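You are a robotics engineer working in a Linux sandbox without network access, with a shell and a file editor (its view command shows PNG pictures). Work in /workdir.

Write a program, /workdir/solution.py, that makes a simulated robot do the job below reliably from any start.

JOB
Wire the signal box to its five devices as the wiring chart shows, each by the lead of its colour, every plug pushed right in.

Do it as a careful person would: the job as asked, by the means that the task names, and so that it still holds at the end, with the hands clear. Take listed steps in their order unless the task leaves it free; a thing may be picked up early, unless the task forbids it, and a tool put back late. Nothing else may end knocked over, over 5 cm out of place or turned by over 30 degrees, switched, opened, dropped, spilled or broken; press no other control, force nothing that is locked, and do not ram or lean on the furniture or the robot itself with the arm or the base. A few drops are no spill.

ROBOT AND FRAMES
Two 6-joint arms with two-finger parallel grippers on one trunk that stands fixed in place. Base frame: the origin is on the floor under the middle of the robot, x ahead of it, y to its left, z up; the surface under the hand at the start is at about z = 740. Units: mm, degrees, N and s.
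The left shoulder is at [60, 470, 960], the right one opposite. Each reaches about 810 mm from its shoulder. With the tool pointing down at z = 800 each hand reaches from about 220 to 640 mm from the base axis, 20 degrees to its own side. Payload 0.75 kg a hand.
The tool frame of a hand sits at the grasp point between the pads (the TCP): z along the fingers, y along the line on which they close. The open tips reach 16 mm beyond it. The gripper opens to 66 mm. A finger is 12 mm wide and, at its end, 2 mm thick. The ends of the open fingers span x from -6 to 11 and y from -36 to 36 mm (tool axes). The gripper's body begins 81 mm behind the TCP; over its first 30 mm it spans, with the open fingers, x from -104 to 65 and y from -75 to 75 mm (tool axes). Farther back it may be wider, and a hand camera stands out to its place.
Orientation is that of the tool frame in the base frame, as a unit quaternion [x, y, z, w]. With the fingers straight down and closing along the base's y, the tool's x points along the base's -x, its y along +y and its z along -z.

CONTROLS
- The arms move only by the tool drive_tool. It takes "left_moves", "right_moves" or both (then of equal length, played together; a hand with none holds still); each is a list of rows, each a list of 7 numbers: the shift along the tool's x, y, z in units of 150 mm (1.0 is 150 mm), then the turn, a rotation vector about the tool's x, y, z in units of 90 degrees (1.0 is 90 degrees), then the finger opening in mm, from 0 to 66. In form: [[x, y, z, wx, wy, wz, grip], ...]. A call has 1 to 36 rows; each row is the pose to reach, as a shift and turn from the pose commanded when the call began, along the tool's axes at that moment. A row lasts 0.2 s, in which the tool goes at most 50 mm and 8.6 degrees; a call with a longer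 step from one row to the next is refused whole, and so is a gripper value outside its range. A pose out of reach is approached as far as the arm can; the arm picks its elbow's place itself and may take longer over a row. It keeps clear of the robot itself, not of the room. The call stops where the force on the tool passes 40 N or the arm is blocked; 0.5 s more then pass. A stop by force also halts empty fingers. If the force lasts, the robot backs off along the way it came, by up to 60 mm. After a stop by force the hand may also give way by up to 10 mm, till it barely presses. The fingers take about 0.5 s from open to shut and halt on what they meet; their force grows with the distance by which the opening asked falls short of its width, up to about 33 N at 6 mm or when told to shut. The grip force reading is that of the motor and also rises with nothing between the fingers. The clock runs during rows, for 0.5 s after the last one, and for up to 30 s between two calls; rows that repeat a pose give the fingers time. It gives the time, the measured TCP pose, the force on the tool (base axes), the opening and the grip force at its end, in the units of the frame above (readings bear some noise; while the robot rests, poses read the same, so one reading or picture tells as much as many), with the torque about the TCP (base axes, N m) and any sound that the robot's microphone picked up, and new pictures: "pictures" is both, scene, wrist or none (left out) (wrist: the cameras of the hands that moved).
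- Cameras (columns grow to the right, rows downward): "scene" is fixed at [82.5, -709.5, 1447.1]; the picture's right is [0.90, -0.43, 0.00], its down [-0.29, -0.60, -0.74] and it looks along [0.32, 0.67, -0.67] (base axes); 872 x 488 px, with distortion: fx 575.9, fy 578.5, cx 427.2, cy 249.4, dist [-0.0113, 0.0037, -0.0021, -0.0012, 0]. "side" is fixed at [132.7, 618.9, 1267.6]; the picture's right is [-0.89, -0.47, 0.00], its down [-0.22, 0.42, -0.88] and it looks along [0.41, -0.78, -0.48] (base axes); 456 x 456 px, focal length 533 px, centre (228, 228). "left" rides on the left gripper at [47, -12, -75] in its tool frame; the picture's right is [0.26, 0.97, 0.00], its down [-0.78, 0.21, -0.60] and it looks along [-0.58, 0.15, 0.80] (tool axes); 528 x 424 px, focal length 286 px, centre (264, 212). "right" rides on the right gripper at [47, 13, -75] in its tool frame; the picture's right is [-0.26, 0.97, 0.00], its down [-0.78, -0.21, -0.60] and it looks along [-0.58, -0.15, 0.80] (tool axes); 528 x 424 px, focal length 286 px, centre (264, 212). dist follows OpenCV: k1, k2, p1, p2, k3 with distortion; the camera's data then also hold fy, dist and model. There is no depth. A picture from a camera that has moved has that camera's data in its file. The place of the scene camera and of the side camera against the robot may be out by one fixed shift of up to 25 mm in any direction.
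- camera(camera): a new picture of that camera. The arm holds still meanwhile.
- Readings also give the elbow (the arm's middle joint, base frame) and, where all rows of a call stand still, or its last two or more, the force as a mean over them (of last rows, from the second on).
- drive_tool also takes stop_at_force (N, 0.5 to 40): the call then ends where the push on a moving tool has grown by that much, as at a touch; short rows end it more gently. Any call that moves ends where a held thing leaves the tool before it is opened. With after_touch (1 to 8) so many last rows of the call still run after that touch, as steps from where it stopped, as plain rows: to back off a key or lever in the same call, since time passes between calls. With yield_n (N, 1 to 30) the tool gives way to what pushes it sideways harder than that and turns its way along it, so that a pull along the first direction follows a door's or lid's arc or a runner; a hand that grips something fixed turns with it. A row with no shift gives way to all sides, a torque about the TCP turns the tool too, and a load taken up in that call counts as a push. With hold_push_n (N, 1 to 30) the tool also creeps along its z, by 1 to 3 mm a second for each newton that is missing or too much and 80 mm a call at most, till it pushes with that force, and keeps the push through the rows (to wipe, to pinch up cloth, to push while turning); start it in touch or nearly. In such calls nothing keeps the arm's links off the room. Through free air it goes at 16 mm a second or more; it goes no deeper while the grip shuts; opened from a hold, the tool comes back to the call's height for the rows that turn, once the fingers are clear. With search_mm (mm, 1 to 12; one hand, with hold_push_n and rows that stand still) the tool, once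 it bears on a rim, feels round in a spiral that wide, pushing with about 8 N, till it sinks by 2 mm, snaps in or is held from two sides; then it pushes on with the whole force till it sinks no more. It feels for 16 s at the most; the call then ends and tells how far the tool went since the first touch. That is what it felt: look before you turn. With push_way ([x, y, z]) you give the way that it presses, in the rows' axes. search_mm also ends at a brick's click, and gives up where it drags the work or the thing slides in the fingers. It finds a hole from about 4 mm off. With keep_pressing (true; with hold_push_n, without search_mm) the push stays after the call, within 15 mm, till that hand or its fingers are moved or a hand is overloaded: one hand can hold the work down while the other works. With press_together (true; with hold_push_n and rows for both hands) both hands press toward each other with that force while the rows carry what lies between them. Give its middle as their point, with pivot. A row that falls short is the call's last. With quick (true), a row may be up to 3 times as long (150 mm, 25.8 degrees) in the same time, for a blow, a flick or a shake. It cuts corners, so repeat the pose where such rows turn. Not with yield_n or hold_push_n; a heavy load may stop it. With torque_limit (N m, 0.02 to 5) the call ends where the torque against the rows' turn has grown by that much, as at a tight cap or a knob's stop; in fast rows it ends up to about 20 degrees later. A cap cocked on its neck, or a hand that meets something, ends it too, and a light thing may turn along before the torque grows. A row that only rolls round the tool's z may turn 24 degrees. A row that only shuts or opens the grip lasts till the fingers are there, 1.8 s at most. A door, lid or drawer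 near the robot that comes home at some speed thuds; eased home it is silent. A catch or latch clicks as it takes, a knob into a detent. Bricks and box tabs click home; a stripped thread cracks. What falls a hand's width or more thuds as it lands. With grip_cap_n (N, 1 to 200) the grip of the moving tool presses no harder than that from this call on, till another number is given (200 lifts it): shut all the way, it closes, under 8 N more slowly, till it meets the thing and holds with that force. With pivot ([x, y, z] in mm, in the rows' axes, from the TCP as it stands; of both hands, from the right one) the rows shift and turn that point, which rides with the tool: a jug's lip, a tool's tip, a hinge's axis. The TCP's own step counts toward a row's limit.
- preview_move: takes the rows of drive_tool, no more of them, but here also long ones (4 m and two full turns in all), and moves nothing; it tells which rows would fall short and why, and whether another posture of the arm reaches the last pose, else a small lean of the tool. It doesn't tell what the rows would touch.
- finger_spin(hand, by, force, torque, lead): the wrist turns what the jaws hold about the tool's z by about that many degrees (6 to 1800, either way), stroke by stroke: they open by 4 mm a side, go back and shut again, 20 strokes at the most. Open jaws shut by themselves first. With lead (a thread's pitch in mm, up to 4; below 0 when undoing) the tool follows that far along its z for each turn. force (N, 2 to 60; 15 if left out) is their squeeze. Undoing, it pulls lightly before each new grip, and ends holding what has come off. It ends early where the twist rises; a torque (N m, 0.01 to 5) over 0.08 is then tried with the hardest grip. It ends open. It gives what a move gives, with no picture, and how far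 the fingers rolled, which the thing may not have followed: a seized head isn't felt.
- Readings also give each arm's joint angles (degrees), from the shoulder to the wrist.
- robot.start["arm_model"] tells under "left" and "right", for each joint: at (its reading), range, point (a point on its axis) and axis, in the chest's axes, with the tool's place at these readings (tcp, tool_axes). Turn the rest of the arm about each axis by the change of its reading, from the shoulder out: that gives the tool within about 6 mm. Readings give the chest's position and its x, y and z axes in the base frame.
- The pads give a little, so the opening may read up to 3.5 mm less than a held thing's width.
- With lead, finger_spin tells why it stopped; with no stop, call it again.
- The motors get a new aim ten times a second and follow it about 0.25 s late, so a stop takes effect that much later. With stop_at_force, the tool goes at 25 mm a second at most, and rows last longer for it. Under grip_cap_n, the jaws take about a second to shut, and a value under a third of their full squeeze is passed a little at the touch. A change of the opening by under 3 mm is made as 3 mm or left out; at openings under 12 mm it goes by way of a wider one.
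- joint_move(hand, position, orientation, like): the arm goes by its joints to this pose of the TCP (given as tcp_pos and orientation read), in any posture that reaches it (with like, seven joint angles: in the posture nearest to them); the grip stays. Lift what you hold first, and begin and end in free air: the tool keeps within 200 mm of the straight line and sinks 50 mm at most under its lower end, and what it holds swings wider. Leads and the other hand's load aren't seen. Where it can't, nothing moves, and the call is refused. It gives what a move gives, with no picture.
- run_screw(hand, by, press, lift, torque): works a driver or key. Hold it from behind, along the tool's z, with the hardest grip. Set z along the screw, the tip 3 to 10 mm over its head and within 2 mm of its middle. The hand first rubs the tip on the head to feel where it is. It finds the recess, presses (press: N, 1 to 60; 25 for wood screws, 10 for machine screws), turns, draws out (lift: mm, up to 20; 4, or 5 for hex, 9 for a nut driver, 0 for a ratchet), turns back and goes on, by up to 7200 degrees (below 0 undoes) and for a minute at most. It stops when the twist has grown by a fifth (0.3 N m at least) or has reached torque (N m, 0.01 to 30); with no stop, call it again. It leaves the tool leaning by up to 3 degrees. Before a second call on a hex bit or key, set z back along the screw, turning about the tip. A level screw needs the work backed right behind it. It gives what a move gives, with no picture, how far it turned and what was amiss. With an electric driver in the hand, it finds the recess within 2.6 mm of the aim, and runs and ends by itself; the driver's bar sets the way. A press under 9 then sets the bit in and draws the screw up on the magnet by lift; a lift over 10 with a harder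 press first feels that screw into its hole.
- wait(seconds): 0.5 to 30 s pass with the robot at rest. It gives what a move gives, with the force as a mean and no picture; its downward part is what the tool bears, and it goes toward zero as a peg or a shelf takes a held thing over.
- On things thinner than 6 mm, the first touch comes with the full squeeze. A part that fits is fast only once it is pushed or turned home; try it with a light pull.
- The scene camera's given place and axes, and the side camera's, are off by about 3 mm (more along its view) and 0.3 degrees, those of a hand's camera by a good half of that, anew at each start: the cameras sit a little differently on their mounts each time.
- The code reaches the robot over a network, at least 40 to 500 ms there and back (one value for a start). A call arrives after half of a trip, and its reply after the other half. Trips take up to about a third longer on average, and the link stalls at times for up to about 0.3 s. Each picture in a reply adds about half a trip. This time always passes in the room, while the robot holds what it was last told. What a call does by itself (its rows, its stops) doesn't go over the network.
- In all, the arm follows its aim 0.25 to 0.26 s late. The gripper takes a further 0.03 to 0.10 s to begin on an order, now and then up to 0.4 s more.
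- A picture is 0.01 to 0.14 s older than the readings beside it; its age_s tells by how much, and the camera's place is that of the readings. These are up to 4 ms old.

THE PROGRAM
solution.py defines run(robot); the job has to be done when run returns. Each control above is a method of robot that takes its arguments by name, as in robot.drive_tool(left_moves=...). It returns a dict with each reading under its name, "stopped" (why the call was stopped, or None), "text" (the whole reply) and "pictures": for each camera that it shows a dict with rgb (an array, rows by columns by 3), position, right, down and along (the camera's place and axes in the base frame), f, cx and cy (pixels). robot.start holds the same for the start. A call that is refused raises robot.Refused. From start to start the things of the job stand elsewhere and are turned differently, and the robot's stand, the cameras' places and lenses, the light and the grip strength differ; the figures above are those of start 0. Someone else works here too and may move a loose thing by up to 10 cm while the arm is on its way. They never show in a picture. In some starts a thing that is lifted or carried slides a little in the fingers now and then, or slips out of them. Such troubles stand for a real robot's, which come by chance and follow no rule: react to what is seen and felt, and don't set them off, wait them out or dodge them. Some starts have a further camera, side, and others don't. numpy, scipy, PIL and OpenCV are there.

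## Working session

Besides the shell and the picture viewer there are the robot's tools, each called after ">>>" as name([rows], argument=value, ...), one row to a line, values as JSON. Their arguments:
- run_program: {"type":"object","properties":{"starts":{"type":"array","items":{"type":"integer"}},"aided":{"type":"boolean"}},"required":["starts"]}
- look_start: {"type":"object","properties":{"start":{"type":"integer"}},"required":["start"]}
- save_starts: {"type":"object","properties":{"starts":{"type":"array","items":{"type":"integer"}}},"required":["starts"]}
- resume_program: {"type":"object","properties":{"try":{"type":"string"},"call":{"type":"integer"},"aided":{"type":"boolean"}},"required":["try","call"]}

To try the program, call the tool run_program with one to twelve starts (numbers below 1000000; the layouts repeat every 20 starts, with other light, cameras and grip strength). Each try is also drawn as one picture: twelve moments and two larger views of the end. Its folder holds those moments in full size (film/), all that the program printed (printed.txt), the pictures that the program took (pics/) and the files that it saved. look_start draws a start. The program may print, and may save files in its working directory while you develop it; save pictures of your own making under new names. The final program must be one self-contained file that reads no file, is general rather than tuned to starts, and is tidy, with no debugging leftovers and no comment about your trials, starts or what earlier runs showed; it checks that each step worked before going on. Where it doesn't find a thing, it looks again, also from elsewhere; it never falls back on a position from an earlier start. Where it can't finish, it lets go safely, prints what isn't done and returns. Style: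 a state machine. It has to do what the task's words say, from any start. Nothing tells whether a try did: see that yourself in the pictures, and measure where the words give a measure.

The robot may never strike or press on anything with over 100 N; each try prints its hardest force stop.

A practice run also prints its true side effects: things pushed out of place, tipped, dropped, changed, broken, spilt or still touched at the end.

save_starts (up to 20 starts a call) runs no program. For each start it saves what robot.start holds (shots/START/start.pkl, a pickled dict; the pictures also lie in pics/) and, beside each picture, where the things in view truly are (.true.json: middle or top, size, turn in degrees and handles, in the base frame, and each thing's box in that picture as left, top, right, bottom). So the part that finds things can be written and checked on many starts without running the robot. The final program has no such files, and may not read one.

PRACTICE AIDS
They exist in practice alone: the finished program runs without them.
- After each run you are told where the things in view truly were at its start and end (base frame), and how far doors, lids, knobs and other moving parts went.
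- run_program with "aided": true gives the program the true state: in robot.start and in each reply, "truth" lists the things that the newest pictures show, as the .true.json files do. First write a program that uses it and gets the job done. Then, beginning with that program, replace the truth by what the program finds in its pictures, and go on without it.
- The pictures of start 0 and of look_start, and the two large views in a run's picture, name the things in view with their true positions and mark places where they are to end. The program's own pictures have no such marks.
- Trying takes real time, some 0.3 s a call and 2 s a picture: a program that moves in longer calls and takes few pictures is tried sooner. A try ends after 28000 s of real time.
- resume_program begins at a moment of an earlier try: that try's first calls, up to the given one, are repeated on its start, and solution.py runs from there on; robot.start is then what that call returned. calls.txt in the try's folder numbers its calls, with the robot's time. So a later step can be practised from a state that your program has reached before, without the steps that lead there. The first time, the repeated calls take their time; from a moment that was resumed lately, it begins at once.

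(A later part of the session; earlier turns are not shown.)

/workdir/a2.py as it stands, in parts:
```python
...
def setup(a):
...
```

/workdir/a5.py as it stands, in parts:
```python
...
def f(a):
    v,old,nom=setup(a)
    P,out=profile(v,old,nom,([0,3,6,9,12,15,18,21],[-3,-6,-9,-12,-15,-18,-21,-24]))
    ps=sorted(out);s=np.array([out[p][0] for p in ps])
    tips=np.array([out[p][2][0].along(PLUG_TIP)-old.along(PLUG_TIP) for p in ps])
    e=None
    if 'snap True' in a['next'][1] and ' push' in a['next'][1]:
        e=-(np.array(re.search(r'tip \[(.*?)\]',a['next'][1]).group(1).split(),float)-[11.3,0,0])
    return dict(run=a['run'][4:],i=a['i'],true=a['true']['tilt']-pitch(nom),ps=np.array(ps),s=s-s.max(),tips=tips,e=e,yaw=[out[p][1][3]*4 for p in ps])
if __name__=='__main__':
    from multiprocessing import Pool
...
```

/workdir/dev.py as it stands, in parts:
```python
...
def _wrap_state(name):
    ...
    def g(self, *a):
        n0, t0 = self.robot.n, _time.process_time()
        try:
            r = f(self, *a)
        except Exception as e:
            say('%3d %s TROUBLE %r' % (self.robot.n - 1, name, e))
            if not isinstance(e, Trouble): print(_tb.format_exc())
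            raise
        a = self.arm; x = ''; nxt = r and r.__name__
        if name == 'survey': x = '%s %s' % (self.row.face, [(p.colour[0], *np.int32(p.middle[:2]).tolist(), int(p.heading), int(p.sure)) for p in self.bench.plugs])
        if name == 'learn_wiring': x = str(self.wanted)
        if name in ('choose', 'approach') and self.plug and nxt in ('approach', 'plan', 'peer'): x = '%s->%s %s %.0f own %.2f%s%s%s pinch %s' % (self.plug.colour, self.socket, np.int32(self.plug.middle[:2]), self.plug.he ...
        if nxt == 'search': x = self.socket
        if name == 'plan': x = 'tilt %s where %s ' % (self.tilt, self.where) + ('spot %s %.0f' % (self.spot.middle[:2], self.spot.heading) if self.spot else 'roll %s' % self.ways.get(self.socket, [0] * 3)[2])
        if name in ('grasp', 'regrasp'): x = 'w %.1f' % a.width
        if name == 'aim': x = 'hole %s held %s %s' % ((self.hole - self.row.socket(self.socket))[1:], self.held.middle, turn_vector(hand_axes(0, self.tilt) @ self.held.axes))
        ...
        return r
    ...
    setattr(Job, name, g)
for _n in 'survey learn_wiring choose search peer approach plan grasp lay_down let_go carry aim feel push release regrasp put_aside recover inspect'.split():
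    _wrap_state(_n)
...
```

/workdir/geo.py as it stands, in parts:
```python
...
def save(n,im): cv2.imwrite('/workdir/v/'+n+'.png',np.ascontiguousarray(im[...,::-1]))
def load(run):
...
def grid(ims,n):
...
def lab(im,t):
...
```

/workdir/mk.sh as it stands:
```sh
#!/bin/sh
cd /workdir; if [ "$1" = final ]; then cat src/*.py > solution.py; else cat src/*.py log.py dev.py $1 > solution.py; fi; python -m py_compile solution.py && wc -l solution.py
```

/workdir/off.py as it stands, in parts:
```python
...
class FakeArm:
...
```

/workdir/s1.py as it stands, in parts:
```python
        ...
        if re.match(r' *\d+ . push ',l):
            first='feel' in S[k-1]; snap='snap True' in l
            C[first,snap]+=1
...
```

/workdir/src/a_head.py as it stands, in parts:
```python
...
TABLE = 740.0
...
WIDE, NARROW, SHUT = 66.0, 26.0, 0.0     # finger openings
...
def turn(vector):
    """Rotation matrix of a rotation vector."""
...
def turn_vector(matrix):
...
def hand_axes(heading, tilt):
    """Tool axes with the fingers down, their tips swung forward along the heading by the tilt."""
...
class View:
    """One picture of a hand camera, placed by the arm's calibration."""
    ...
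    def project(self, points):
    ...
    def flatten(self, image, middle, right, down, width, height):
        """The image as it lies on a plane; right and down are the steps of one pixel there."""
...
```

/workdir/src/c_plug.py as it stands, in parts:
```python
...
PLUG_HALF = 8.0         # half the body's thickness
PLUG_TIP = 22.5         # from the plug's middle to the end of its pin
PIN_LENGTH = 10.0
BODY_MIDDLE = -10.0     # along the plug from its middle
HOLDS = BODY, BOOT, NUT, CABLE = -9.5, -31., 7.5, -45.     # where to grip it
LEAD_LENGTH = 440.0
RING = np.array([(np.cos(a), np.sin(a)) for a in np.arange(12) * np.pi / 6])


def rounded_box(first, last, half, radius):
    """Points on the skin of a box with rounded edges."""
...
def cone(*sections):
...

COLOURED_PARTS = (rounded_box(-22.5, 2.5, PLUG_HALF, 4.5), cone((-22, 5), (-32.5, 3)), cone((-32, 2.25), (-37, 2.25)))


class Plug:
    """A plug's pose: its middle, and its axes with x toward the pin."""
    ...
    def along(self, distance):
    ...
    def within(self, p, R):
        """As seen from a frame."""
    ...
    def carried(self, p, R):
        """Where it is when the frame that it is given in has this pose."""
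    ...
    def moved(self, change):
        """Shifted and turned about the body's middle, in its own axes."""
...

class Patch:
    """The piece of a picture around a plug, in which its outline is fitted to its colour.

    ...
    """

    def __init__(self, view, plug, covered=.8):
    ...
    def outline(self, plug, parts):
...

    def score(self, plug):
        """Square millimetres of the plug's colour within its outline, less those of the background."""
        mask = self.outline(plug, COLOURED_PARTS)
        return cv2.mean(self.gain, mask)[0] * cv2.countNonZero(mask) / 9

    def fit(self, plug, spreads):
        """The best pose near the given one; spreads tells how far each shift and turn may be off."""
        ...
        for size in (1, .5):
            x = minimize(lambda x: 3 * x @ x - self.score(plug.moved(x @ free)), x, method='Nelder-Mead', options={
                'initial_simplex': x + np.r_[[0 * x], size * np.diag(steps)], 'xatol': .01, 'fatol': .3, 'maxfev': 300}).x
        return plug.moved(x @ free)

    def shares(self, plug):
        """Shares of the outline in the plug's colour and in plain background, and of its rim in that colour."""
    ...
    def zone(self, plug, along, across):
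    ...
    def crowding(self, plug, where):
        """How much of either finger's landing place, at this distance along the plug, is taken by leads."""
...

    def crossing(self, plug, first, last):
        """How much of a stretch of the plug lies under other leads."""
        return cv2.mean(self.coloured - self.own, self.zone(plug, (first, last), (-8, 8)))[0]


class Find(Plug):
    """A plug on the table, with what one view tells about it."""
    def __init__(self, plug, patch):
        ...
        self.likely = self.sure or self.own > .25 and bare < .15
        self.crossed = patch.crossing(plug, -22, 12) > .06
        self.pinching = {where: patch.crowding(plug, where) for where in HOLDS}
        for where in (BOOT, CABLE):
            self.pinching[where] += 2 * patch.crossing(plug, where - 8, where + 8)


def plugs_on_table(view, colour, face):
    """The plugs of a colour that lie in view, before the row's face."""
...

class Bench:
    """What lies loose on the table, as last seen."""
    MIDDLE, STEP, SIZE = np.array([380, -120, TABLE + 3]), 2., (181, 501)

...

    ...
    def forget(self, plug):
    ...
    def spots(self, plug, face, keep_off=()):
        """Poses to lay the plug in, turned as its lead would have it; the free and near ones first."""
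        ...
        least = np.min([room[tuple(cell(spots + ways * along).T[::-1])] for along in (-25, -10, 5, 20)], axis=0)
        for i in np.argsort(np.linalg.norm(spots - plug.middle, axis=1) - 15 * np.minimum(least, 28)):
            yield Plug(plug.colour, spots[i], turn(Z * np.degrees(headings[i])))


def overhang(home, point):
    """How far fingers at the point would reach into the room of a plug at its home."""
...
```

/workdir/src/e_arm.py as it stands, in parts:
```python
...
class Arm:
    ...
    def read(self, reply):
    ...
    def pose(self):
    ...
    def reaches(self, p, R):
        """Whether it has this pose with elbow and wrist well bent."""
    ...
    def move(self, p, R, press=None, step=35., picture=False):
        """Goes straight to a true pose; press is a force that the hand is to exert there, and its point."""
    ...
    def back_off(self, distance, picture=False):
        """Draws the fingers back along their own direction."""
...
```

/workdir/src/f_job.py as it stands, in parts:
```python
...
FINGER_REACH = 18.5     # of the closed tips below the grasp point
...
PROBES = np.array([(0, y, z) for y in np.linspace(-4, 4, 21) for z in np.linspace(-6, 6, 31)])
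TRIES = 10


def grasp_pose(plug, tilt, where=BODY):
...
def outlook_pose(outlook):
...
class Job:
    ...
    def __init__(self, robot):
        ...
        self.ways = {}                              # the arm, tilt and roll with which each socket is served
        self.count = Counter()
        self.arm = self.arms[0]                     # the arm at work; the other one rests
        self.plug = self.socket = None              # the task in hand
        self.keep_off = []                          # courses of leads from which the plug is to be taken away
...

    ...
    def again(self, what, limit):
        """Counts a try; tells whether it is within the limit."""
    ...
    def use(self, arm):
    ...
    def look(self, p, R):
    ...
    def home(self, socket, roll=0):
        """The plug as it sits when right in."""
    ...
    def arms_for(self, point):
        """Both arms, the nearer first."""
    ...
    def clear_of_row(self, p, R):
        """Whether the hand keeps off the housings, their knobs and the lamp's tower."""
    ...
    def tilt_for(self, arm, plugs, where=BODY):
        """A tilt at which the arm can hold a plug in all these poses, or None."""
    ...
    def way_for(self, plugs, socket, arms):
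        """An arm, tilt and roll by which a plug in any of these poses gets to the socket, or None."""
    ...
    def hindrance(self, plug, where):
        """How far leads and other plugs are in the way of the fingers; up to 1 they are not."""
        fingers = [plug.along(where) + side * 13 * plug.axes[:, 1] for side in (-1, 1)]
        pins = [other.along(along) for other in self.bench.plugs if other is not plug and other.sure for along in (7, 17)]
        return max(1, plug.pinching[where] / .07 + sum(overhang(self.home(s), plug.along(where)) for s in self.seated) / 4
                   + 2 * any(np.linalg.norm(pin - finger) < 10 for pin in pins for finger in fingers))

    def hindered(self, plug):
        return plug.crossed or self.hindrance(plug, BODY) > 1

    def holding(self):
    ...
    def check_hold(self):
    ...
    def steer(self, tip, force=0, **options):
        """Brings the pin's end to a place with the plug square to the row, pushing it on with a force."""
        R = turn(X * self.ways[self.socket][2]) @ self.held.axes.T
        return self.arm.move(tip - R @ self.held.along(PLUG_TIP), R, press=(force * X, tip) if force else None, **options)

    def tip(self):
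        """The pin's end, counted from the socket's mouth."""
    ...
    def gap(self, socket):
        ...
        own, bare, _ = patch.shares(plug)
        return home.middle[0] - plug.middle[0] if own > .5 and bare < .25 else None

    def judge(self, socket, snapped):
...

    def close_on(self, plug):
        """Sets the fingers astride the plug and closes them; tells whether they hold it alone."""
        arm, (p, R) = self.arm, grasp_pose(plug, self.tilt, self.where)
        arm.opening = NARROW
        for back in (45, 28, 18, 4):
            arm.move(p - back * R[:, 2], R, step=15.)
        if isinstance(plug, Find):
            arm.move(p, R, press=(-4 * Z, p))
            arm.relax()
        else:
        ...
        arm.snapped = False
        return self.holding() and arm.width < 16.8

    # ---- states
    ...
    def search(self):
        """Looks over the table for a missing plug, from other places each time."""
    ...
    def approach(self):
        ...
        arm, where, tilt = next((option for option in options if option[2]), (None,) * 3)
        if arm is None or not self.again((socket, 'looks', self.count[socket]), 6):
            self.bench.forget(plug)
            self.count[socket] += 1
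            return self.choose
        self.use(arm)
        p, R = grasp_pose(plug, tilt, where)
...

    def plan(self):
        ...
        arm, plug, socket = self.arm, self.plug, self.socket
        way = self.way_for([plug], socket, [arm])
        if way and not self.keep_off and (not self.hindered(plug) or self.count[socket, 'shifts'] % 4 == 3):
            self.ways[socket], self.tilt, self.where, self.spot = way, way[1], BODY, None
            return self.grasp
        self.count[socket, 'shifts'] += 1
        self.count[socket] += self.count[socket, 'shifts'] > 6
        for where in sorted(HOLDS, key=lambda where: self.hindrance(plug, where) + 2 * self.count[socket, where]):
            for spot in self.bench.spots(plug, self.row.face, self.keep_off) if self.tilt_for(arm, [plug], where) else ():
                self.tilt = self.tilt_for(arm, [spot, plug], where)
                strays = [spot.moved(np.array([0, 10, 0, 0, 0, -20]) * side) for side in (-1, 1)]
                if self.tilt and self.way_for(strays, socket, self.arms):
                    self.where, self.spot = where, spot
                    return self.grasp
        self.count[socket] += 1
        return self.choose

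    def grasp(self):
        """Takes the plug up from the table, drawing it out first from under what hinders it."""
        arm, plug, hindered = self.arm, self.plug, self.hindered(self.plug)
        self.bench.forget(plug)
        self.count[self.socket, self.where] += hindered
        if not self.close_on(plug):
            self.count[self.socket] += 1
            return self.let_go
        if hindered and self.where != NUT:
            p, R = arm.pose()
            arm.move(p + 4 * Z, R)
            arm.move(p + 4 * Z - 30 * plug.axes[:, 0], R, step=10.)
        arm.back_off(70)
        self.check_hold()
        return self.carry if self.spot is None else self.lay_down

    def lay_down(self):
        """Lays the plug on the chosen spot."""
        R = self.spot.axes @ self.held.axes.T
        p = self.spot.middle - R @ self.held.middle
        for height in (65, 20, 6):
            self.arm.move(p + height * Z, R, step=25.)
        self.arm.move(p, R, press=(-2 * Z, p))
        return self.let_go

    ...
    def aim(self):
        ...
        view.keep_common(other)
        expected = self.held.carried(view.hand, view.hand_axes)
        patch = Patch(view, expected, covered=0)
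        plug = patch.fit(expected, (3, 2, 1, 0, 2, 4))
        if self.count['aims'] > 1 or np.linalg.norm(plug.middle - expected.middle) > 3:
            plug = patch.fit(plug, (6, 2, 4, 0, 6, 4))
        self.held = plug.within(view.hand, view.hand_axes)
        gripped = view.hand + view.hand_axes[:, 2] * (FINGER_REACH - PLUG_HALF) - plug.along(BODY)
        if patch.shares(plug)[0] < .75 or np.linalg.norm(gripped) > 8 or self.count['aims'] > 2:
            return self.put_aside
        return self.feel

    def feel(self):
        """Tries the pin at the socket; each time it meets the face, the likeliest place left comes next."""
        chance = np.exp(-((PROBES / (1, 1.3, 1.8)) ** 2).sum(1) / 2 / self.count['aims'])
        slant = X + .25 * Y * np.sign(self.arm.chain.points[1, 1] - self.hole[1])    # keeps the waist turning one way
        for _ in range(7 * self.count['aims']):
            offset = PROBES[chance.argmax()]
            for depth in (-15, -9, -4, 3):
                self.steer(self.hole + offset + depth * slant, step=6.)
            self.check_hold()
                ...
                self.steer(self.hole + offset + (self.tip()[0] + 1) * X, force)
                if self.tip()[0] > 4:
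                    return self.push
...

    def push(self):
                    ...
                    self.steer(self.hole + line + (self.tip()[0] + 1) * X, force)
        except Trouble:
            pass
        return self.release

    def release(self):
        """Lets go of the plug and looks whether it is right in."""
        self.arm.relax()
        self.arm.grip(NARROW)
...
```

```bash
cd /workdir && python - <<'E'
import re
s=open('src/c_plug.py').read()
s=s.replace("""COLOURED_PARTS = (rounded_box(-22.5, 2.5, PLUG_HALF, 4.5), cone((-22, 5), (-32.5, 3)), cone((-32, 2.25), (-37, 2.25)))
""","""RIGID_PARTS = (rounded_box(-22.5, 2.6, PLUG_HALF, 4.4), cone((-22, 5), (BOOT_END, 3)))
COLOURED_PARTS = RIGID_PARTS + (cone((BOOT_END, 2.25), (-37, 2.25)),)
CORD = cone((0, 1.9), (-30, 1.9))
""")
s=s.replace("""BODY_MIDDLE = -10.0     # along the plug from its middle
""","""BODY_MIDDLE = -10.0     # along the plug from its middle
BOOT_END = -33.0
""")
s=s.replace('''class Patch:
''','''def descend(cost, x, steps):
    """A least cost near x."""
    return minimize(cost, x, method='Nelder-Mead', options={
        'initial_simplex': x + np.r_[[0 * x], np.diag(steps)], 'xatol': .01, 'fatol': .25, 'maxfev': 300}).x


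class Patch:
''')
s=s.replace('''    def score(self, plug):
        """Square millimetres of the plug's colour within its outline, less those of the background."""
        mask = self.outline(plug, COLOURED_PARTS)
''','''    def score(self, plug, parts=COLOURED_PARTS):
        """Square millimetres of the plug's colour within its outline, less those of the background."""
        mask = self.outline(plug, parts)
''')
s=s.replace('''            x = minimize(lambda x: 3 * x @ x - self.score(plug.moved(x @ free)), x, method='Nelder-Mead', options={
                'initial_simplex': x + np.r_[[0 * x], size * np.diag(steps)], 'xatol': .01, 'fatol': .3, 'maxfev': 300}).x
        return plug.moved(x @ free)
''','''            x = descend(lambda x: 3 * x @ x - self.score(plug.moved(x @ free)), x, size * steps)
        return plug.moved(x @ free)

    def fit_held(self, plug, roll):
        """The pose of a plug in the fingers. Its pitch shows only faintly, so all pitches are weighed."""
        self.gain *= np.hypot(*(np.indices(self.gain.shape) - self.size / 2)) < 78
        parts = [part @ turn(X * roll).T for part in RIGID_PARTS]

        def change(x, pitch):
            return np.r_[x[:3] * (4, 2, 3), 0, pitch, 4 * x[3]]

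        def cost(x, pitch):
            cord = CORD @ turn((0, 20 * x[4], 25 * x[5])).T + BOOT_END * X
            return x @ x - self.score(plug.moved(change(x, pitch)), parts + [cord])
        steps = np.array([.2, .25, .25, .3, .3, .25])
        fits = {0: descend(lambda x: cost(x, 0), np.zeros(6), 2 * steps)}
        for pitch in sorted(range(-24, 31, 3), key=abs):
            fits[pitch] = descend(lambda x: cost(x, pitch), fits[pitch - 3 * np.sign(pitch)], steps)
        costs = np.array([cost(x, pitch) for pitch, x in fits.items()])
        weights = np.exp((costs.min() - costs) / .5) * (.2 + np.exp(-np.array(list(fits)) ** 2 / 4.5))
        self.dbg = fits, costs, change
        return plug.moved(np.average([change(x, pitch) for pitch, x in fits.items()], axis=0, weights=weights))
''')
open('src/c_plug.py','w').write(s)
E
cat > a7.py <<'E'
from a2 import *
def f(a):
    v,old,nom=setup(a);t=time.time()
    base=Plug(old.colour,old.along(BODY_MIDDLE)-BODY_MIDDLE*nom.axes[:,0],nom.axes)
    P=Patch(v,base,covered=0);p=P.fit_held(base,0);fits,costs,change=P.dbg
    hz=float(re.search(r'hole \[(.*?)\]',a['line']).group(1).split()[1])
    tz=a['true']['centre'][2]+22.5*np.sin(np.radians(a['true']['tilt']-90))+hz
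    e=None
    if 'snap True' in a['next'][1] and ' push' in a['next'][1]:
        e=old.along(PLUG_TIP)-(np.array(re.search(r'tip \[(.*?)\]',a['next'][1]).group(1).split(),float)-[11.3,0,0])
    return dict(run=a['run'][4:],i=a['i'],true=a['true']['tilt'],nom=pitch(nom),est=pitch(p),tz=tz,tip=p.along(PLUG_TIP),old=old.along(PLUG_TIP),e=e,t=time.time()-t,ps=np.array(list(fits)),costs=costs,ch=np.array([change(x,q) for q,x in fits.items()]),base=(base.middle,base.axes),own=P.shares(p)[0],cz=a['true']['centre'][2]+hz)
if __name__=='__main__':
    from multiprocessing import Pool
    with Pool(2) as p: R=p.map(f,A)
    pickle.dump(R,open('a7.pkl','wb'))
    for r in sorted(R,key=lambda r:r['true']-r['nom']):
        if abs(r['true']-r['nom'])>3 or abs(r['est']-r['true'])>3: print('%-8s %3d true %5.1f est %5.1f  tipz err new %5.1f old %5.1f own %.2f'%(r['run'],r['i'],r['true']-r['nom'],r['est']-r['nom'],r['tip'][2]-r['tz'],r['old'][2]-r['tz'],r['own']))
    N=[r for r in R if abs(r['true']-r['nom'])<=3]
    for k in('tip','old'):
        e=np.array([r[k][2]-r['tz'] for r in N]);E=np.array([r[k]-r['e'] for r in N if r['e'] is not None]);print(k,e.mean(),e.std(),E.mean(0),E.std(0))
    e=np.array([r['est']-r['true'] for r in N]);print(e.mean(),e.std(),np.mean([r['t'] for r in R]))
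E
time python a7.py
```

```text
start6   593 true -21.8 est -15.0  tipz err new  -1.0 old   5.5 own 0.97
start18  424 true -18.4 est -12.1  tipz err new  -1.9 old   5.6 own 0.99
start5   282 true -13.5 est -10.9  tipz err new  -1.4 old   2.4 own 0.98
start11  335 true -13.2 est  -7.2  tipz err new   0.8 old   4.1 own 0.97
start5   411 true -12.9 est  -8.5  tipz err new  -1.4 old   4.7 own 0.98
start8   264 true -11.7 est  -8.7  tipz err new  -1.2 old   3.6 own 0.98
start8   381 true -11.5 est  -6.4  tipz err new  -0.9 old   2.3 own 0.97
start2   278 true  -8.6 est  -5.9  tipz err new  -0.2 old   3.0 own 0.98
start5   469 true  -8.0 est  -5.7  tipz err new  -0.8 old   2.2 own 0.98
start5   530 true  -8.0 est  -5.8  tipz err new  -0.0 old   2.3 own 0.97
start11  381 true  -7.1 est  -6.1  tipz err new   0.4 old   2.4 own 0.97
start16  346 true  -6.1 est  -2.4  tipz err new   0.2 old   1.1 own 0.98
start19  422 true  -4.2 est  -0.9  tipz err new   0.6 old   1.4 own 0.97
start13  242 true  -3.8 est  -1.7  tipz err new   0.2 old   1.4 own 0.97
start6   365 true  -3.8 est  -0.2  tipz err new  -0.0 old   1.9 own 0.97
start4   209 true  -3.7 est  -1.6  tipz err new   0.3 old   1.2 own 0.96
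start1   336 true  -3.3 est  -1.0  tipz err new  -0.0 old   0.3 own 0.96
start13  287 true  -3.2 est  -2.3  tipz err new  -0.0 old   2.0 own 0.97
start1   193 true   1.2 est   4.7  tipz err new   0.5 old  -0.7 own 0.94
start4   117 true   1.3 est   5.0  tipz err new   0.4 old  -1.0 own 0.91
start8    73 true   3.3 est   0.6  tipz err new  -1.6 old  -1.5 own 0.98
start4    40 true   3.4 est   1.5  tipz err new  -0.2 old  -0.8 own 0.97
start8   198 true   4.0 est   5.3  tipz err new  -0.1 old  -2.0 own 0.94
start7   116 true   5.1 est   3.1  tipz err new  -1.0 old  -2.1 own 0.97
start4   170 true   6.3 est   6.4  tipz err new  -0.3 old  -2.6 own 0.95
start15  270 true   6.7 est   3.3  tipz err new  -0.7 old   0.4 own 0.97
start3    97 true   8.8 est   4.7  tipz err new  -1.6 old  -1.0 own 0.98
start15  225 true  16.6 est  16.6  tipz err new   0.5 old  -5.0 own 0.97
start18  205 true  16.9 est  17.6  tipz err new  -1.3 old  -5.5 own 0.97
start18  118 true  18.7 est  17.1  tipz err new  -1.5 old  -6.8 own 0.97
start18   73 true  19.1 est  16.9  tipz err new  -1.0 old  -6.5 own 0.96
tip -0.24067411830760907 0.5801042469076548 [ 0.57  0.29 -0.32] [ 1.01  0.68  0.62]
old 0.08024262235759821 0.7293428374149271 [ 0.13  0.34 -0.04] [ 0.98  0.66  0.59]
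-0.024428547484701715 0.9874597833779002 0.4822069491658892
real	0m58.785s
user	1m50.134s
sys	0m3.768s
```

```bash
cd /workdir && python - <<'E'
s=open('src/c_plug.py').read()
def rep(a,b):
    global s
    assert s.count(a)==1,a
    s=s.replace(a,b)
rep('''        self.dbg = fits, costs, change
        return plug.moved(np.average([change(x, pitch) for pitch, x in fits.items()], axis=0, weights=weights))
''','''        mean = np.average([change(x, pitch) for pitch, x in fits.items()], axis=0, weights=weights)
        plug = plug.moved(mean)
        axes = plug.axes @ turn(Y * .35 * max(mean[4], 0))      # seen from behind, a nose droops more than it seems to
        return Plug(plug.colour, plug.along(PLUG_TIP) - PLUG_TIP * axes[:, 0], axes)
''')
rep('''    def fit_held(self, plug, roll):
        """The pose of a plug in the fingers. Its pitch shows only faintly, so all pitches are weighed."""
        self.gain *= np.hypot(*(np.indices(self.gain.shape) - self.size / 2)) < 78
        parts = [part @ turn(X * roll).T for part in RIGID_PARTS]
''','''    def fit_held(self, plug, rolls):
        """The pose of a plug in the fingers, its roll aside. The pitch shows only faintly, so all pitches are weighed."""
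        self.gain *= np.hypot(*(np.indices(self.gain.shape) - self.size / 2)) < 78
        parts = max(([part @ turn(X * roll).T for part in RIGID_PARTS] for roll in rolls), key=lambda p: self.score(plug, p))
''')
rep('''    def crossing(self, plug, first, last):
        """How much of a stretch of the plug lies under other leads."""
        return cv2.mean(self.coloured - self.own, self.zone(plug, (first, last), (-8, 8)))[0]
''','''    def crossing(self, plug, first, last, half=PLUG_HALF):
        """How much of a stretch of the plug lies under other leads."""
        return cv2.mean(self.coloured - self.own, self.zone(plug, (first, last), (-half, half)))[0]
''')
rep('''        self.crossed = patch.crossing(plug, -22, 12) > .06
        self.pinching = {where: patch.crowding(plug, where) for where in HOLDS}
        for where in (BOOT, CABLE):
            self.pinching[where] += 2 * patch.crossing(plug, where - 8, where + 8)
''','''        self.crossed = patch.crossing(plug, -22, 26) > .04
        self.pinching = {where: patch.crowding(plug, where) for where in HOLDS}
        for where in (BOOT, CABLE):
            self.pinching[where] += 2 * patch.crossing(plug, where - 8, where + 8)
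        if patch.crossing(plug, -24, 12, 4) < .05:      # a lead that only lies beside the body can be gripped over
            self.pinching[BODY] = min(self.pinching[BODY], 2 * HARMLESS)
''')
rep('''LEAD_LENGTH = 440.0
''','''LEAD_LENGTH = 440.0
HARMLESS = .07          # share of a finger's landing place that leads may take
''')
rep('''class Bench:
''','''def lead_pieces(view, plug):
    """Follows the lead from a plug; gives each piece as a plug that would be gripped there by its cable."""
    at, heading = plug.along(BOOT_END) * (X + Y) + (TABLE + 3) * Z, plug.heading
    for _ in range(14):
        ways = {h: turn(Z * h) for h in heading + np.arange(-50, 51, 10)}
        cover = {h: view.flatten(view.tint[plug.colour], at - 8 * R[:, 0], R[:, 0], R[:, 1], 16, 3).mean()
                 for h, R in ways.items()}
        heading = max(ways, key=lambda h: cover[h] - abs(h - heading) / 400)
        at = at - 10 * ways[heading][:, 0]
        if cover[heading] > .6:
            axes = turn(Z * ((heading + 90) % 180 - 90))
            piece = Plug(plug.colour, at + (PLUG_HALF - 3) * Z - CABLE * axes[:, 0], axes)
            yield Find(piece, Patch(view, piece))


class Bench:
''')
rep('''        for i in np.argsort(np.linalg.norm(spots - plug.middle, axis=1) - 15 * np.minimum(least, 28)):
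''','''        folding = np.maximum(0, 120 - np.linalg.norm(drawn, axis=1))
        for i in np.argsort(np.linalg.norm(spots - plug.middle, axis=1) + 2 * folding - 12 * np.minimum(least, 28)):
''')
open('src/c_plug.py','w').write(s)

s=open('src/f_job.py').read()
rep('''        self.count = Counter()
''','''        self.count = Counter()
        self.grasps = []                            # each plug as it lay when it was gripped, and where
''')
rep('''        """How far leads and other plugs are in the way of the fingers; up to 1 they are not."""
        fingers = [plug.along(where) + side * 13 * plug.axes[:, 1] for side in (-1, 1)]
        pins = [other.along(along) for other in self.bench.plugs if other is not plug and other.sure for along in (7, 17)]
        return max(1, plug.pinching[where] / .07 + sum(overhang(self.home(s), plug.along(where)) for s in self.seated) / 4
                   + 2 * any(np.linalg.norm(pin - finger) < 10 for pin in pins for finger in fingers))

    def hindered(self, plug):
        return plug.crossed or self.hindrance(plug, BODY) > 1
''','''        """How far leads and other plugs are in the way of the fingers at this hold."""
        fingers = [plug.along(where) + side * 13 * plug.axes[:, 1] for side in (-1, 1)]
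        others = [other.along(along) for other in self.bench.plugs if other is not plug and other.sure
                  for along in (-15, -4, 7, 17)]
        return (max(0, plug.pinching[where] / HARMLESS - 1)
                + sum(max(0, overhang(self.home(s), plug.along(where)) - 3) for s in self.seated) / 2
                + 3 * any(np.linalg.norm(other - finger) < 10 for other in others for finger in fingers))

    def hindered(self, plug):
        return plug.crossed or self.hindrance(plug, BODY) > 0

    def cost(self, plug, where):
        """The hindrance, and more if the plug is still where it was gripped like this before."""
        failures = sum(hold == where and old.colour == plug.colour and np.linalg.norm(old.middle - plug.middle) < 20
                       for old, hold in self.grasps)
        return self.hindrance(plug, where) + failures ** 2 + 1.5 * (where != BODY)
''')
rep('''        R = turn(X * self.ways[self.socket][2]) @ self.held.axes.T
        return self.arm.move(tip - R @ self.held.along(PLUG_TIP), R, press=(force * X, tip) if force else None, **options)
''','''        return self.arm.move(*self.steering(tip), press=(force * X, tip) if force else None, **options)

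    def steering(self, tip):
        R = turn(X * self.ways[self.socket][2]) @ self.held.axes.T
        return tip - R @ self.held.along(PLUG_TIP), R
''')
rep('''        return home.middle[0] - plug.middle[0] if own > .5 and bare < .25 else None
''','''        gap = home.middle[0] - plug.middle[0]
        return gap if own > .5 and bare < .25 and gap < PIN_LENGTH + 1 else None
''')
rep('''    def close_on(self, plug):
        """Sets the fingers astride the plug and closes them; tells whether they hold it alone."""
        arm, (p, R) = self.arm, grasp_pose(plug, self.tilt, self.where)
        arm.opening = NARROW
        for back in (45, 28, 18, 4):
            arm.move(p - back * R[:, 2], R, step=15.)
        if isinstance(plug, Find):
''','''    def close_on(self, plug, rise=0):
        """Sets the fingers astride the plug, so much higher than usual, and closes them; tells whether they hold it."""
        arm, (p, R) = self.arm, grasp_pose(plug, self.tilt, self.where)
        arm.opening, p = NARROW, p + rise * Z
        for back in (45, 28, 18, 4):
            arm.move(p - back * R[:, 2], R, step=15.)
        if p[2] < TABLE + FINGER_REACH + 1:
''')
rep('''        return self.holding() and arm.width < 16.8
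''','''        return self.holding() and arm.width < NARROW - 3
''')
rep('''        if arm is None or not self.again((socket, 'looks', self.count[socket]), 6):
            self.bench.forget(plug)
            self.count[socket] += 1
            return self.choose
''','''        if arm is None or not self.again((socket, 'looks', self.count[socket]), 6):
            return self.tug
''')
a=s.index("        way = self.way_for([plug], socket, [arm])\n        if way and not self.keep_off"); b=s.index("    def lay_down(self):")
s=s[:a]+'''        way = self.way_for([plug], socket, [arm])
        for where in sorted(HOLDS, key=lambda where: self.cost(plug, where)):
            if self.cost(plug, where) > 6 + 4 * self.count[socket, 'tugs'] or not self.tilt_for(arm, [plug], where):
                continue
            if where == BODY and way and not self.keep_off:
                self.ways[socket], self.tilt, self.where, self.spot = way, way[1], BODY, None
                return self.grasp
            for spot in self.bench.spots(plug, self.row.face, self.keep_off):
                self.tilt = self.tilt_for(arm, [spot, plug], where)
                strays = [spot.moved(np.array([0, 10, 0, 0, 0, -20]) * side) for side in (-1, 1)]
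                if self.tilt and self.way_for(strays, socket, self.arms):
                    self.where, self.spot = where, spot
                    self.count[socket] += not self.again((socket, 'shifts'), 6)
                    return self.grasp
        return self.tug

    def grasp(self):
        """Takes the plug up from the table, drawing it out first from under what hinders it."""
        arm, plug, hindered = self.arm, self.plug, self.hindered(self.plug)
        beside = plug.pinching[self.where] > HARMLESS
        self.bench.forget(plug)
        self.grasps.append((plug, self.where))
        if (not self.close_on(plug, 6 * (beside and self.where == BODY))
                or beside and arm.width > PLUG_WIDTH and self.again((self.socket, 'pinches'), 2)):
            self.count[self.socket] += 1
            return self.let_go
        if hindered and self.where != NUT:
            p, R = arm.pose()
            arm.move(p + 4 * Z, R)
            arm.move(p + 4 * Z - 35 * plug.axes[:, 0], R, step=10.)
        arm.back_off(70)
        self.check_hold()
        return self.carry if self.spot is None else self.lay_down

    def tug(self):
        """Drags a plug that cannot be gripped where it lies into the open by its lead."""
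        plug = self.plug
        self.bench.forget(plug)
        self.count.update([self.socket, (self.socket, 'tugs'), (self.socket, 'shifts')])
        behind = np.clip(plug.along(-70)[:2], (370, -520), (420, 280))
        self.use(self.arms_for(behind)[0])
        view = self.look(*outlook_pose((behind[0] - 30, behind[1], 900, 0, 5)))
        for piece in sorted(lead_pieces(view, plug), key=lambda piece: self.cost(piece, CABLE)):
            way = piece.along(CABLE) - plug.middle - 80 * X
            drawn = Plug(piece.colour, piece.middle + 70 * way / np.linalg.norm(way), piece.axes)
            for arm in self.arms_for(piece.middle):
                self.tilt, self.where = self.tilt_for(arm, [piece, drawn], CABLE), CABLE
                if self.tilt and self.cost(piece, CABLE) < 10:
                    self.use(arm)
                    self.grasps.append((piece, CABLE))
                    p, R = grasp_pose(piece, self.tilt, CABLE)
                    arm.move(p - 85 * R[:, 2], R)
                    if self.close_on(piece):
                        arm.move(p + 10 * Z, R)
                        arm.move(p + 10 * Z + drawn.middle - piece.middle, R, step=10.)
                    return self.let_go
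        return self.choose

'''+s[b:]
rep('''TRIES = 10
''','''PLUG_WIDTH = 16.8       # a wider grip has the plug on edge, or a lead with it
TRIES = 10
''')
a=s.index("        expected = self.held.carried(view.hand, view.hand_axes)"); b=s.index("    def feel(self):")
s=s[:a]+'''        expected = self.held.carried(view.hand, view.hand_axes)
        patch = Patch(view, expected, covered=0)
        plug = patch.fit(expected, (3, 2, 1, 0, 2, 4))
        if self.count['aims'] > 1 or np.linalg.norm(plug.middle - expected.middle) > 3:
            plug = patch.fit(plug, (6, 2, 4, 0, 6, 4))
        square = view.hand_axes @ hand_axes(0, self.tilt).T
        plug = Plug(plug.colour, plug.along(BODY_MIDDLE) - BODY_MIDDLE * square[:, 0], square)
        patch = Patch(view, plug, covered=0)
        plug = patch.fit_held(plug, (-25, 25, 45) if self.arm.width > PLUG_WIDTH else (0,))
        self.held = plug.within(view.hand, view.hand_axes)
        off_hold = (view.hand - grasp_pose(plug, self.tilt)[0]) @ plug.axes - 2 * Z
        askew = np.linalg.norm(turn_vector(plug.axes.T @ square)) > 7
        p, R = self.steering(self.hole + PIN_LENGTH * X)
        if (patch.shares(plug)[0] < .75 or np.abs(off_hold).max() > 9 or self.count['aims'] > 2
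                or askew and not (self.arm.reaches(p, R) and self.clear_of_row(p, R))):
            return self.put_aside
        return self.feel

'''+s[b:]
rep("if self.tip()[0] > 4:","if self.tip()[0] > 4.4:")
rep('''        except Trouble:
            pass
        return self.release
''','''        except Trouble:
            pass
        pushes = self.count[self.socket, 'pushes']
        if not self.arm.snapped and pushes > 2:
            return self.put_aside
        return self.release if self.arm.snapped or pushes or self.count['aims'] > 1 else self.aim
''')
open('src/f_job.py','w').write(s)
E
grep -n "off_hold" src/f_job.py
```

```text
434:        off_hold = (view.hand - grasp_pose(plug, self.tilt)[0]) @ plug.axes - 2 * Z
437:        if (patch.shares(plug)[0] < .75 or np.abs(off_hold).max() > 9 or self.count['aims'] > 2
```

```bash
cd /workdir && python - <<'E'
s=open('src/f_job.py').read()
a="off_hold = (view.hand - grasp_pose(plug, self.tilt)[0]) @ plug.axes - 2 * Z"
assert a in s
s=s.replace(a,"off_hold = (view.hand + view.hand_axes[:, 2] * (FINGER_REACH - PLUG_HALF) - plug.along(BODY)) @ plug.axes - 2 * Z")
open('src/f_job.py','w').write(s)
s=open('dev.py').read()
s=s.replace("plan grasp lay_down","plan grasp tug lay_down")
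s=s.replace("if name == 'plan': x =","if name == 'tug' and nxt == 'let_go': x = 'at %s w %.1f' % (self.grasps[-1][0].along(CABLE), a.width)\n        if name == 'plan' and nxt == 'grasp': x =")
open('dev.py','w').write(s)
E
./mk.sh && cat > c7.py <<'E'
"""offline: crossing / pinching measures and lead tracing on logged close views"""
from off import *
import pickle,re
out=[]
for run,ids in (('014_start6',(213,303,316,334,351,402,435,455,475)),('015_start19',(50,392)),('015_start18',(393,412,526,545)),('013_start8',(112,413,431)),('013_start4',(10,268,318)),('015_start16',(37,222,312))):
    L=load(run);T={t['n']:t for t in pickle.load(open('runs/%s/trace.pkl'%run,'rb'))};S=open('runs/%s/states.txt'%run).read()
    for i in ids:
        m=re.search(r'^ *%d (.) approach .*> plan  (\w+)->\w+ \[(.*?)\] (\S+)'%i,S,re.M)
        side={'l':'left','r':'right'}[m.group(1)];arm=FakeArm(L[0][2],side);arm.errors[:]=T[i]['errors'];arm.read(L[i][2]);v=View(arm,L[i][2]['pictures'][side])
        at=np.array(m.group(3).split(),float)
        p=min(plugs_on_table(v,m.group(2),T[i]['face']),key=lambda p:np.linalg.norm(p.middle[:2]-at));P=Patch(v,p)
        im=v.rgb.copy()
        for q in lead_pieces(v,p): cv2.circle(im,tuple(np.int32(v.project(q.along(CABLE)-5*Z)).tolist()),3,(255,0,255),-1)
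        txt='%d X%.2f C%.2f %s'%(i,P.crossing(p,-22,26),P.crossing(p,-24,12,4),np.int32(np.array(list(p.pinching.values()))*100))
        print(run,txt);out.append(lab(np.ascontiguousarray(im[::-1,::-1][174:,130:400]),txt))
save('z',grid(out,6))
E
python c7.py
```

```text
1466 solution.pyTraceback (most recent call last):
  File "/workdir/c7.py", line 11, in <module>
    p=min(plugs_on_table(v,m.group(2),T[i]['face']),key=lambda p:np.linalg.norm(p.middle[:2]-at));P=Patch(v,p)
ValueError: min() iterable argument is empty
```

View /workdir/v/z.png

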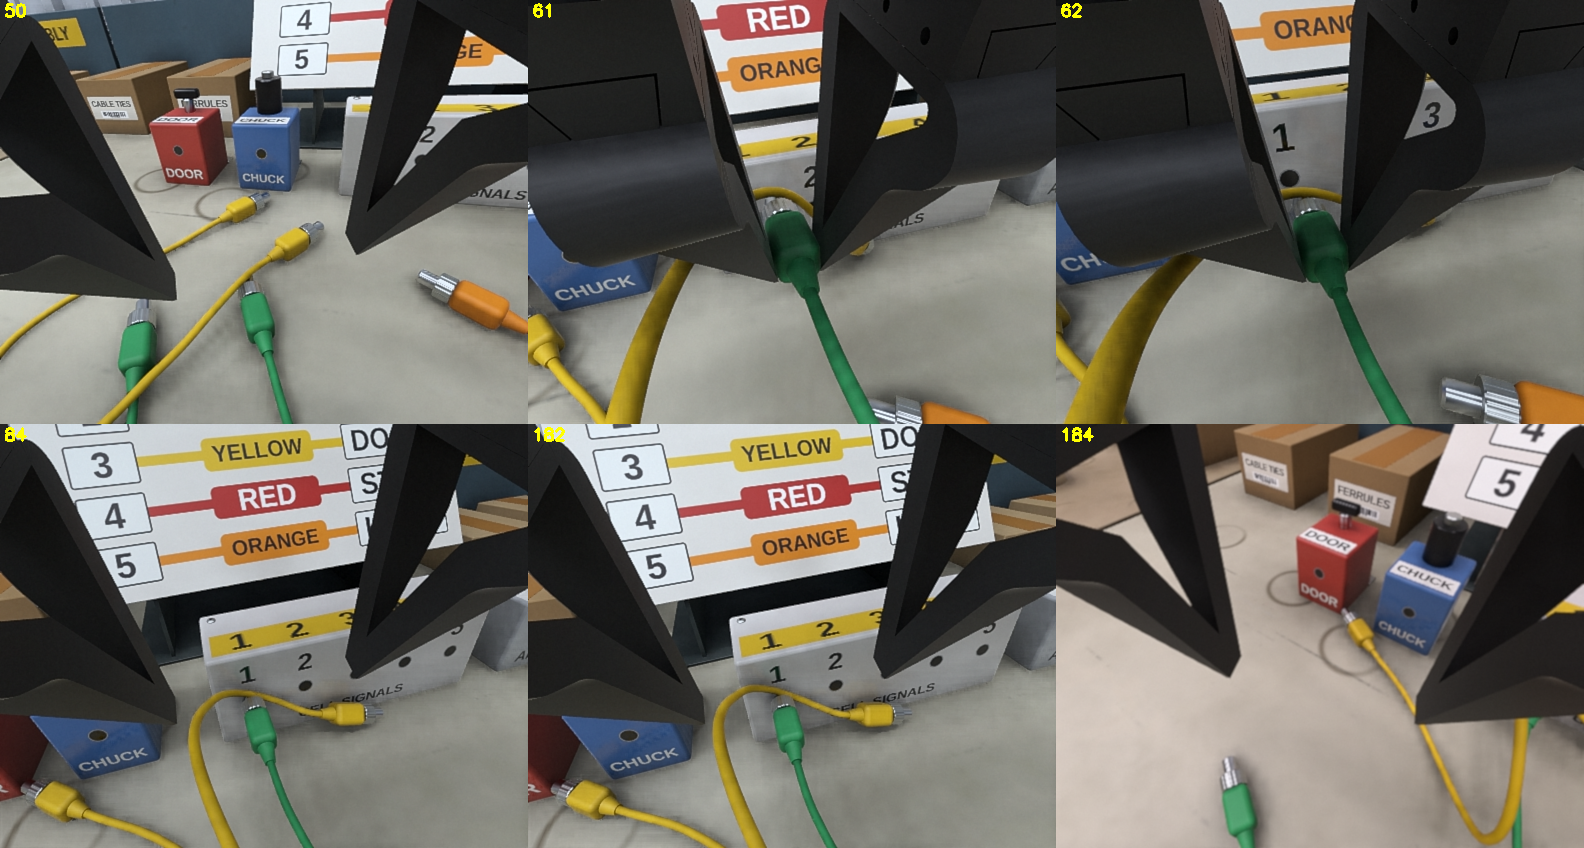

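```bash
cd /workdir && python - <<'E'
s=open('c7.py').read()
s=s.replace("p=min(plugs_on_table(v,m.group(2),T[i]['face']),key=lambda p:np.linalg.norm(p.middle[:2]-at));P=Patch(v,p)","p=Plug(m.group(2),np.r_[at,748],turn(Z*float(m.group(4))));P=Patch(v,p);p=Find(P.fit(p,(2,2,0,0,0,5)),P)")
open('c7.py','w').write(s)
E
python c7.py >/dev/null
```

```text
(no output)
```

View /workdir/v/z.png

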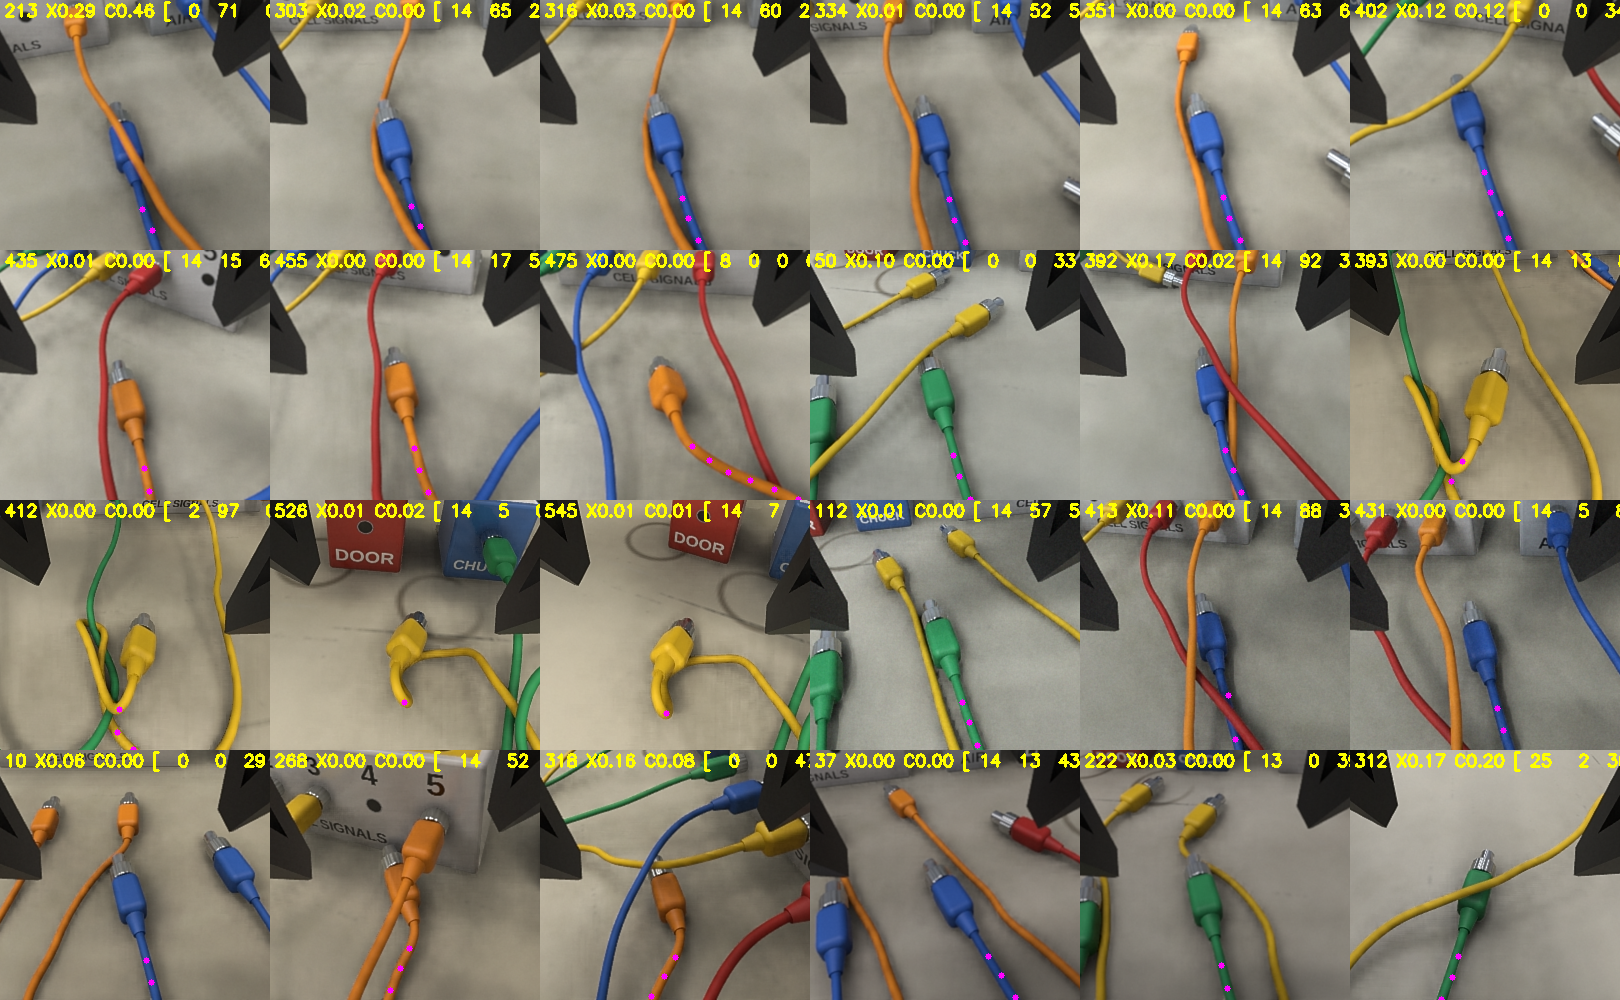

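```bash
cd /workdir && python - <<'E'
s=open('src/c_plug.py').read()
def rep(a,b):
    global s
    assert s.count(a)==1,a
    s=s.replace(a,b)
rep('''        self.pinching = {where: patch.crowding(plug, where) for where in HOLDS}
        for where in (BOOT, CABLE):
            self.pinching[where] += 2 * patch.crossing(plug, where - 8, where + 8)
        if patch.crossing(plug, -24, 12, 4) < .05:      # a lead that only lies beside the body can be gripped over
''','''        self.pinching = {where: patch.crowding(plug, where) + 2 * patch.crossing(plug, where - 7, where + 7)
                         for where in HOLDS}
        if not self.crossed:        # the fingers can close over a lead that only lies beside the body
''')
rep("def crossing(self, plug, first, last, half=PLUG_HALF):","def crossing(self, plug, first, last):")
rep("(first, last), (-half, half))","(first, last), (-8, 8))")
open('src/c_plug.py','w').write(s)
s=open('c7.py').read().replace(",P.crossing(p,-24,12,4)",",0");open('c7.py','w').write(s)
E
python c7.py; ./mk.sh
```

```text
014_start6 213 X0.29 C0.00 [ 55  71  63  81]
014_start6 303 X0.02 C0.00 [ 14  64  25  66]
014_start6 316 X0.03 C0.00 [ 14  59  33  67]
014_start6 334 X0.01 C0.00 [ 14  52  61  34]
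014_start6 351 X0.00 C0.00 [ 14  63  60  64]
014_start6 402 X0.12 C0.00 [  0   0  95   0]
014_start6 435 X0.01 C0.00 [ 14  15  61  11]
014_start6 455 X0.00 C0.00 [ 14  17  58   3]
014_start6 475 X0.00 C0.00 [ 8  0  0  6]
015_start19 50 X0.10 C0.00 [  0   0  45   0]
015_start19 392 X0.17 C0.00 [ 101   93   83   45]
015_start18 393 X0.00 C0.00 [ 14  13   8  66]
015_start18 412 X0.00 C0.00 [  2  97   0  75]
015_start18 526 X0.01 C0.00 [ 14   5   5  23]
015_start18 545 X0.01 C0.00 [ 14   7   4  22]
013_start8 112 X0.01 C0.00 [ 14  57  64  57]
013_start8 413 X0.11 C0.00 [ 66  86  64  90]
013_start8 431 X0.00 C0.00 [ 14   5   8   0]
013_start4 10 X0.06 C0.00 [  0   0  33   0]
013_start4 268 X0.00 C0.00 [  14   52  100   25]
013_start4 318 X0.16 C0.00 [   0    0  103   24]
015_start16 37 X0.00 C0.00 [ 14  13  43   2]
015_start16 222 X0.03 C0.00 [ 13   0  44   0]
015_start16 312 X0.17 C0.00 [ 99   2  56   0]
1465 solution.py
```

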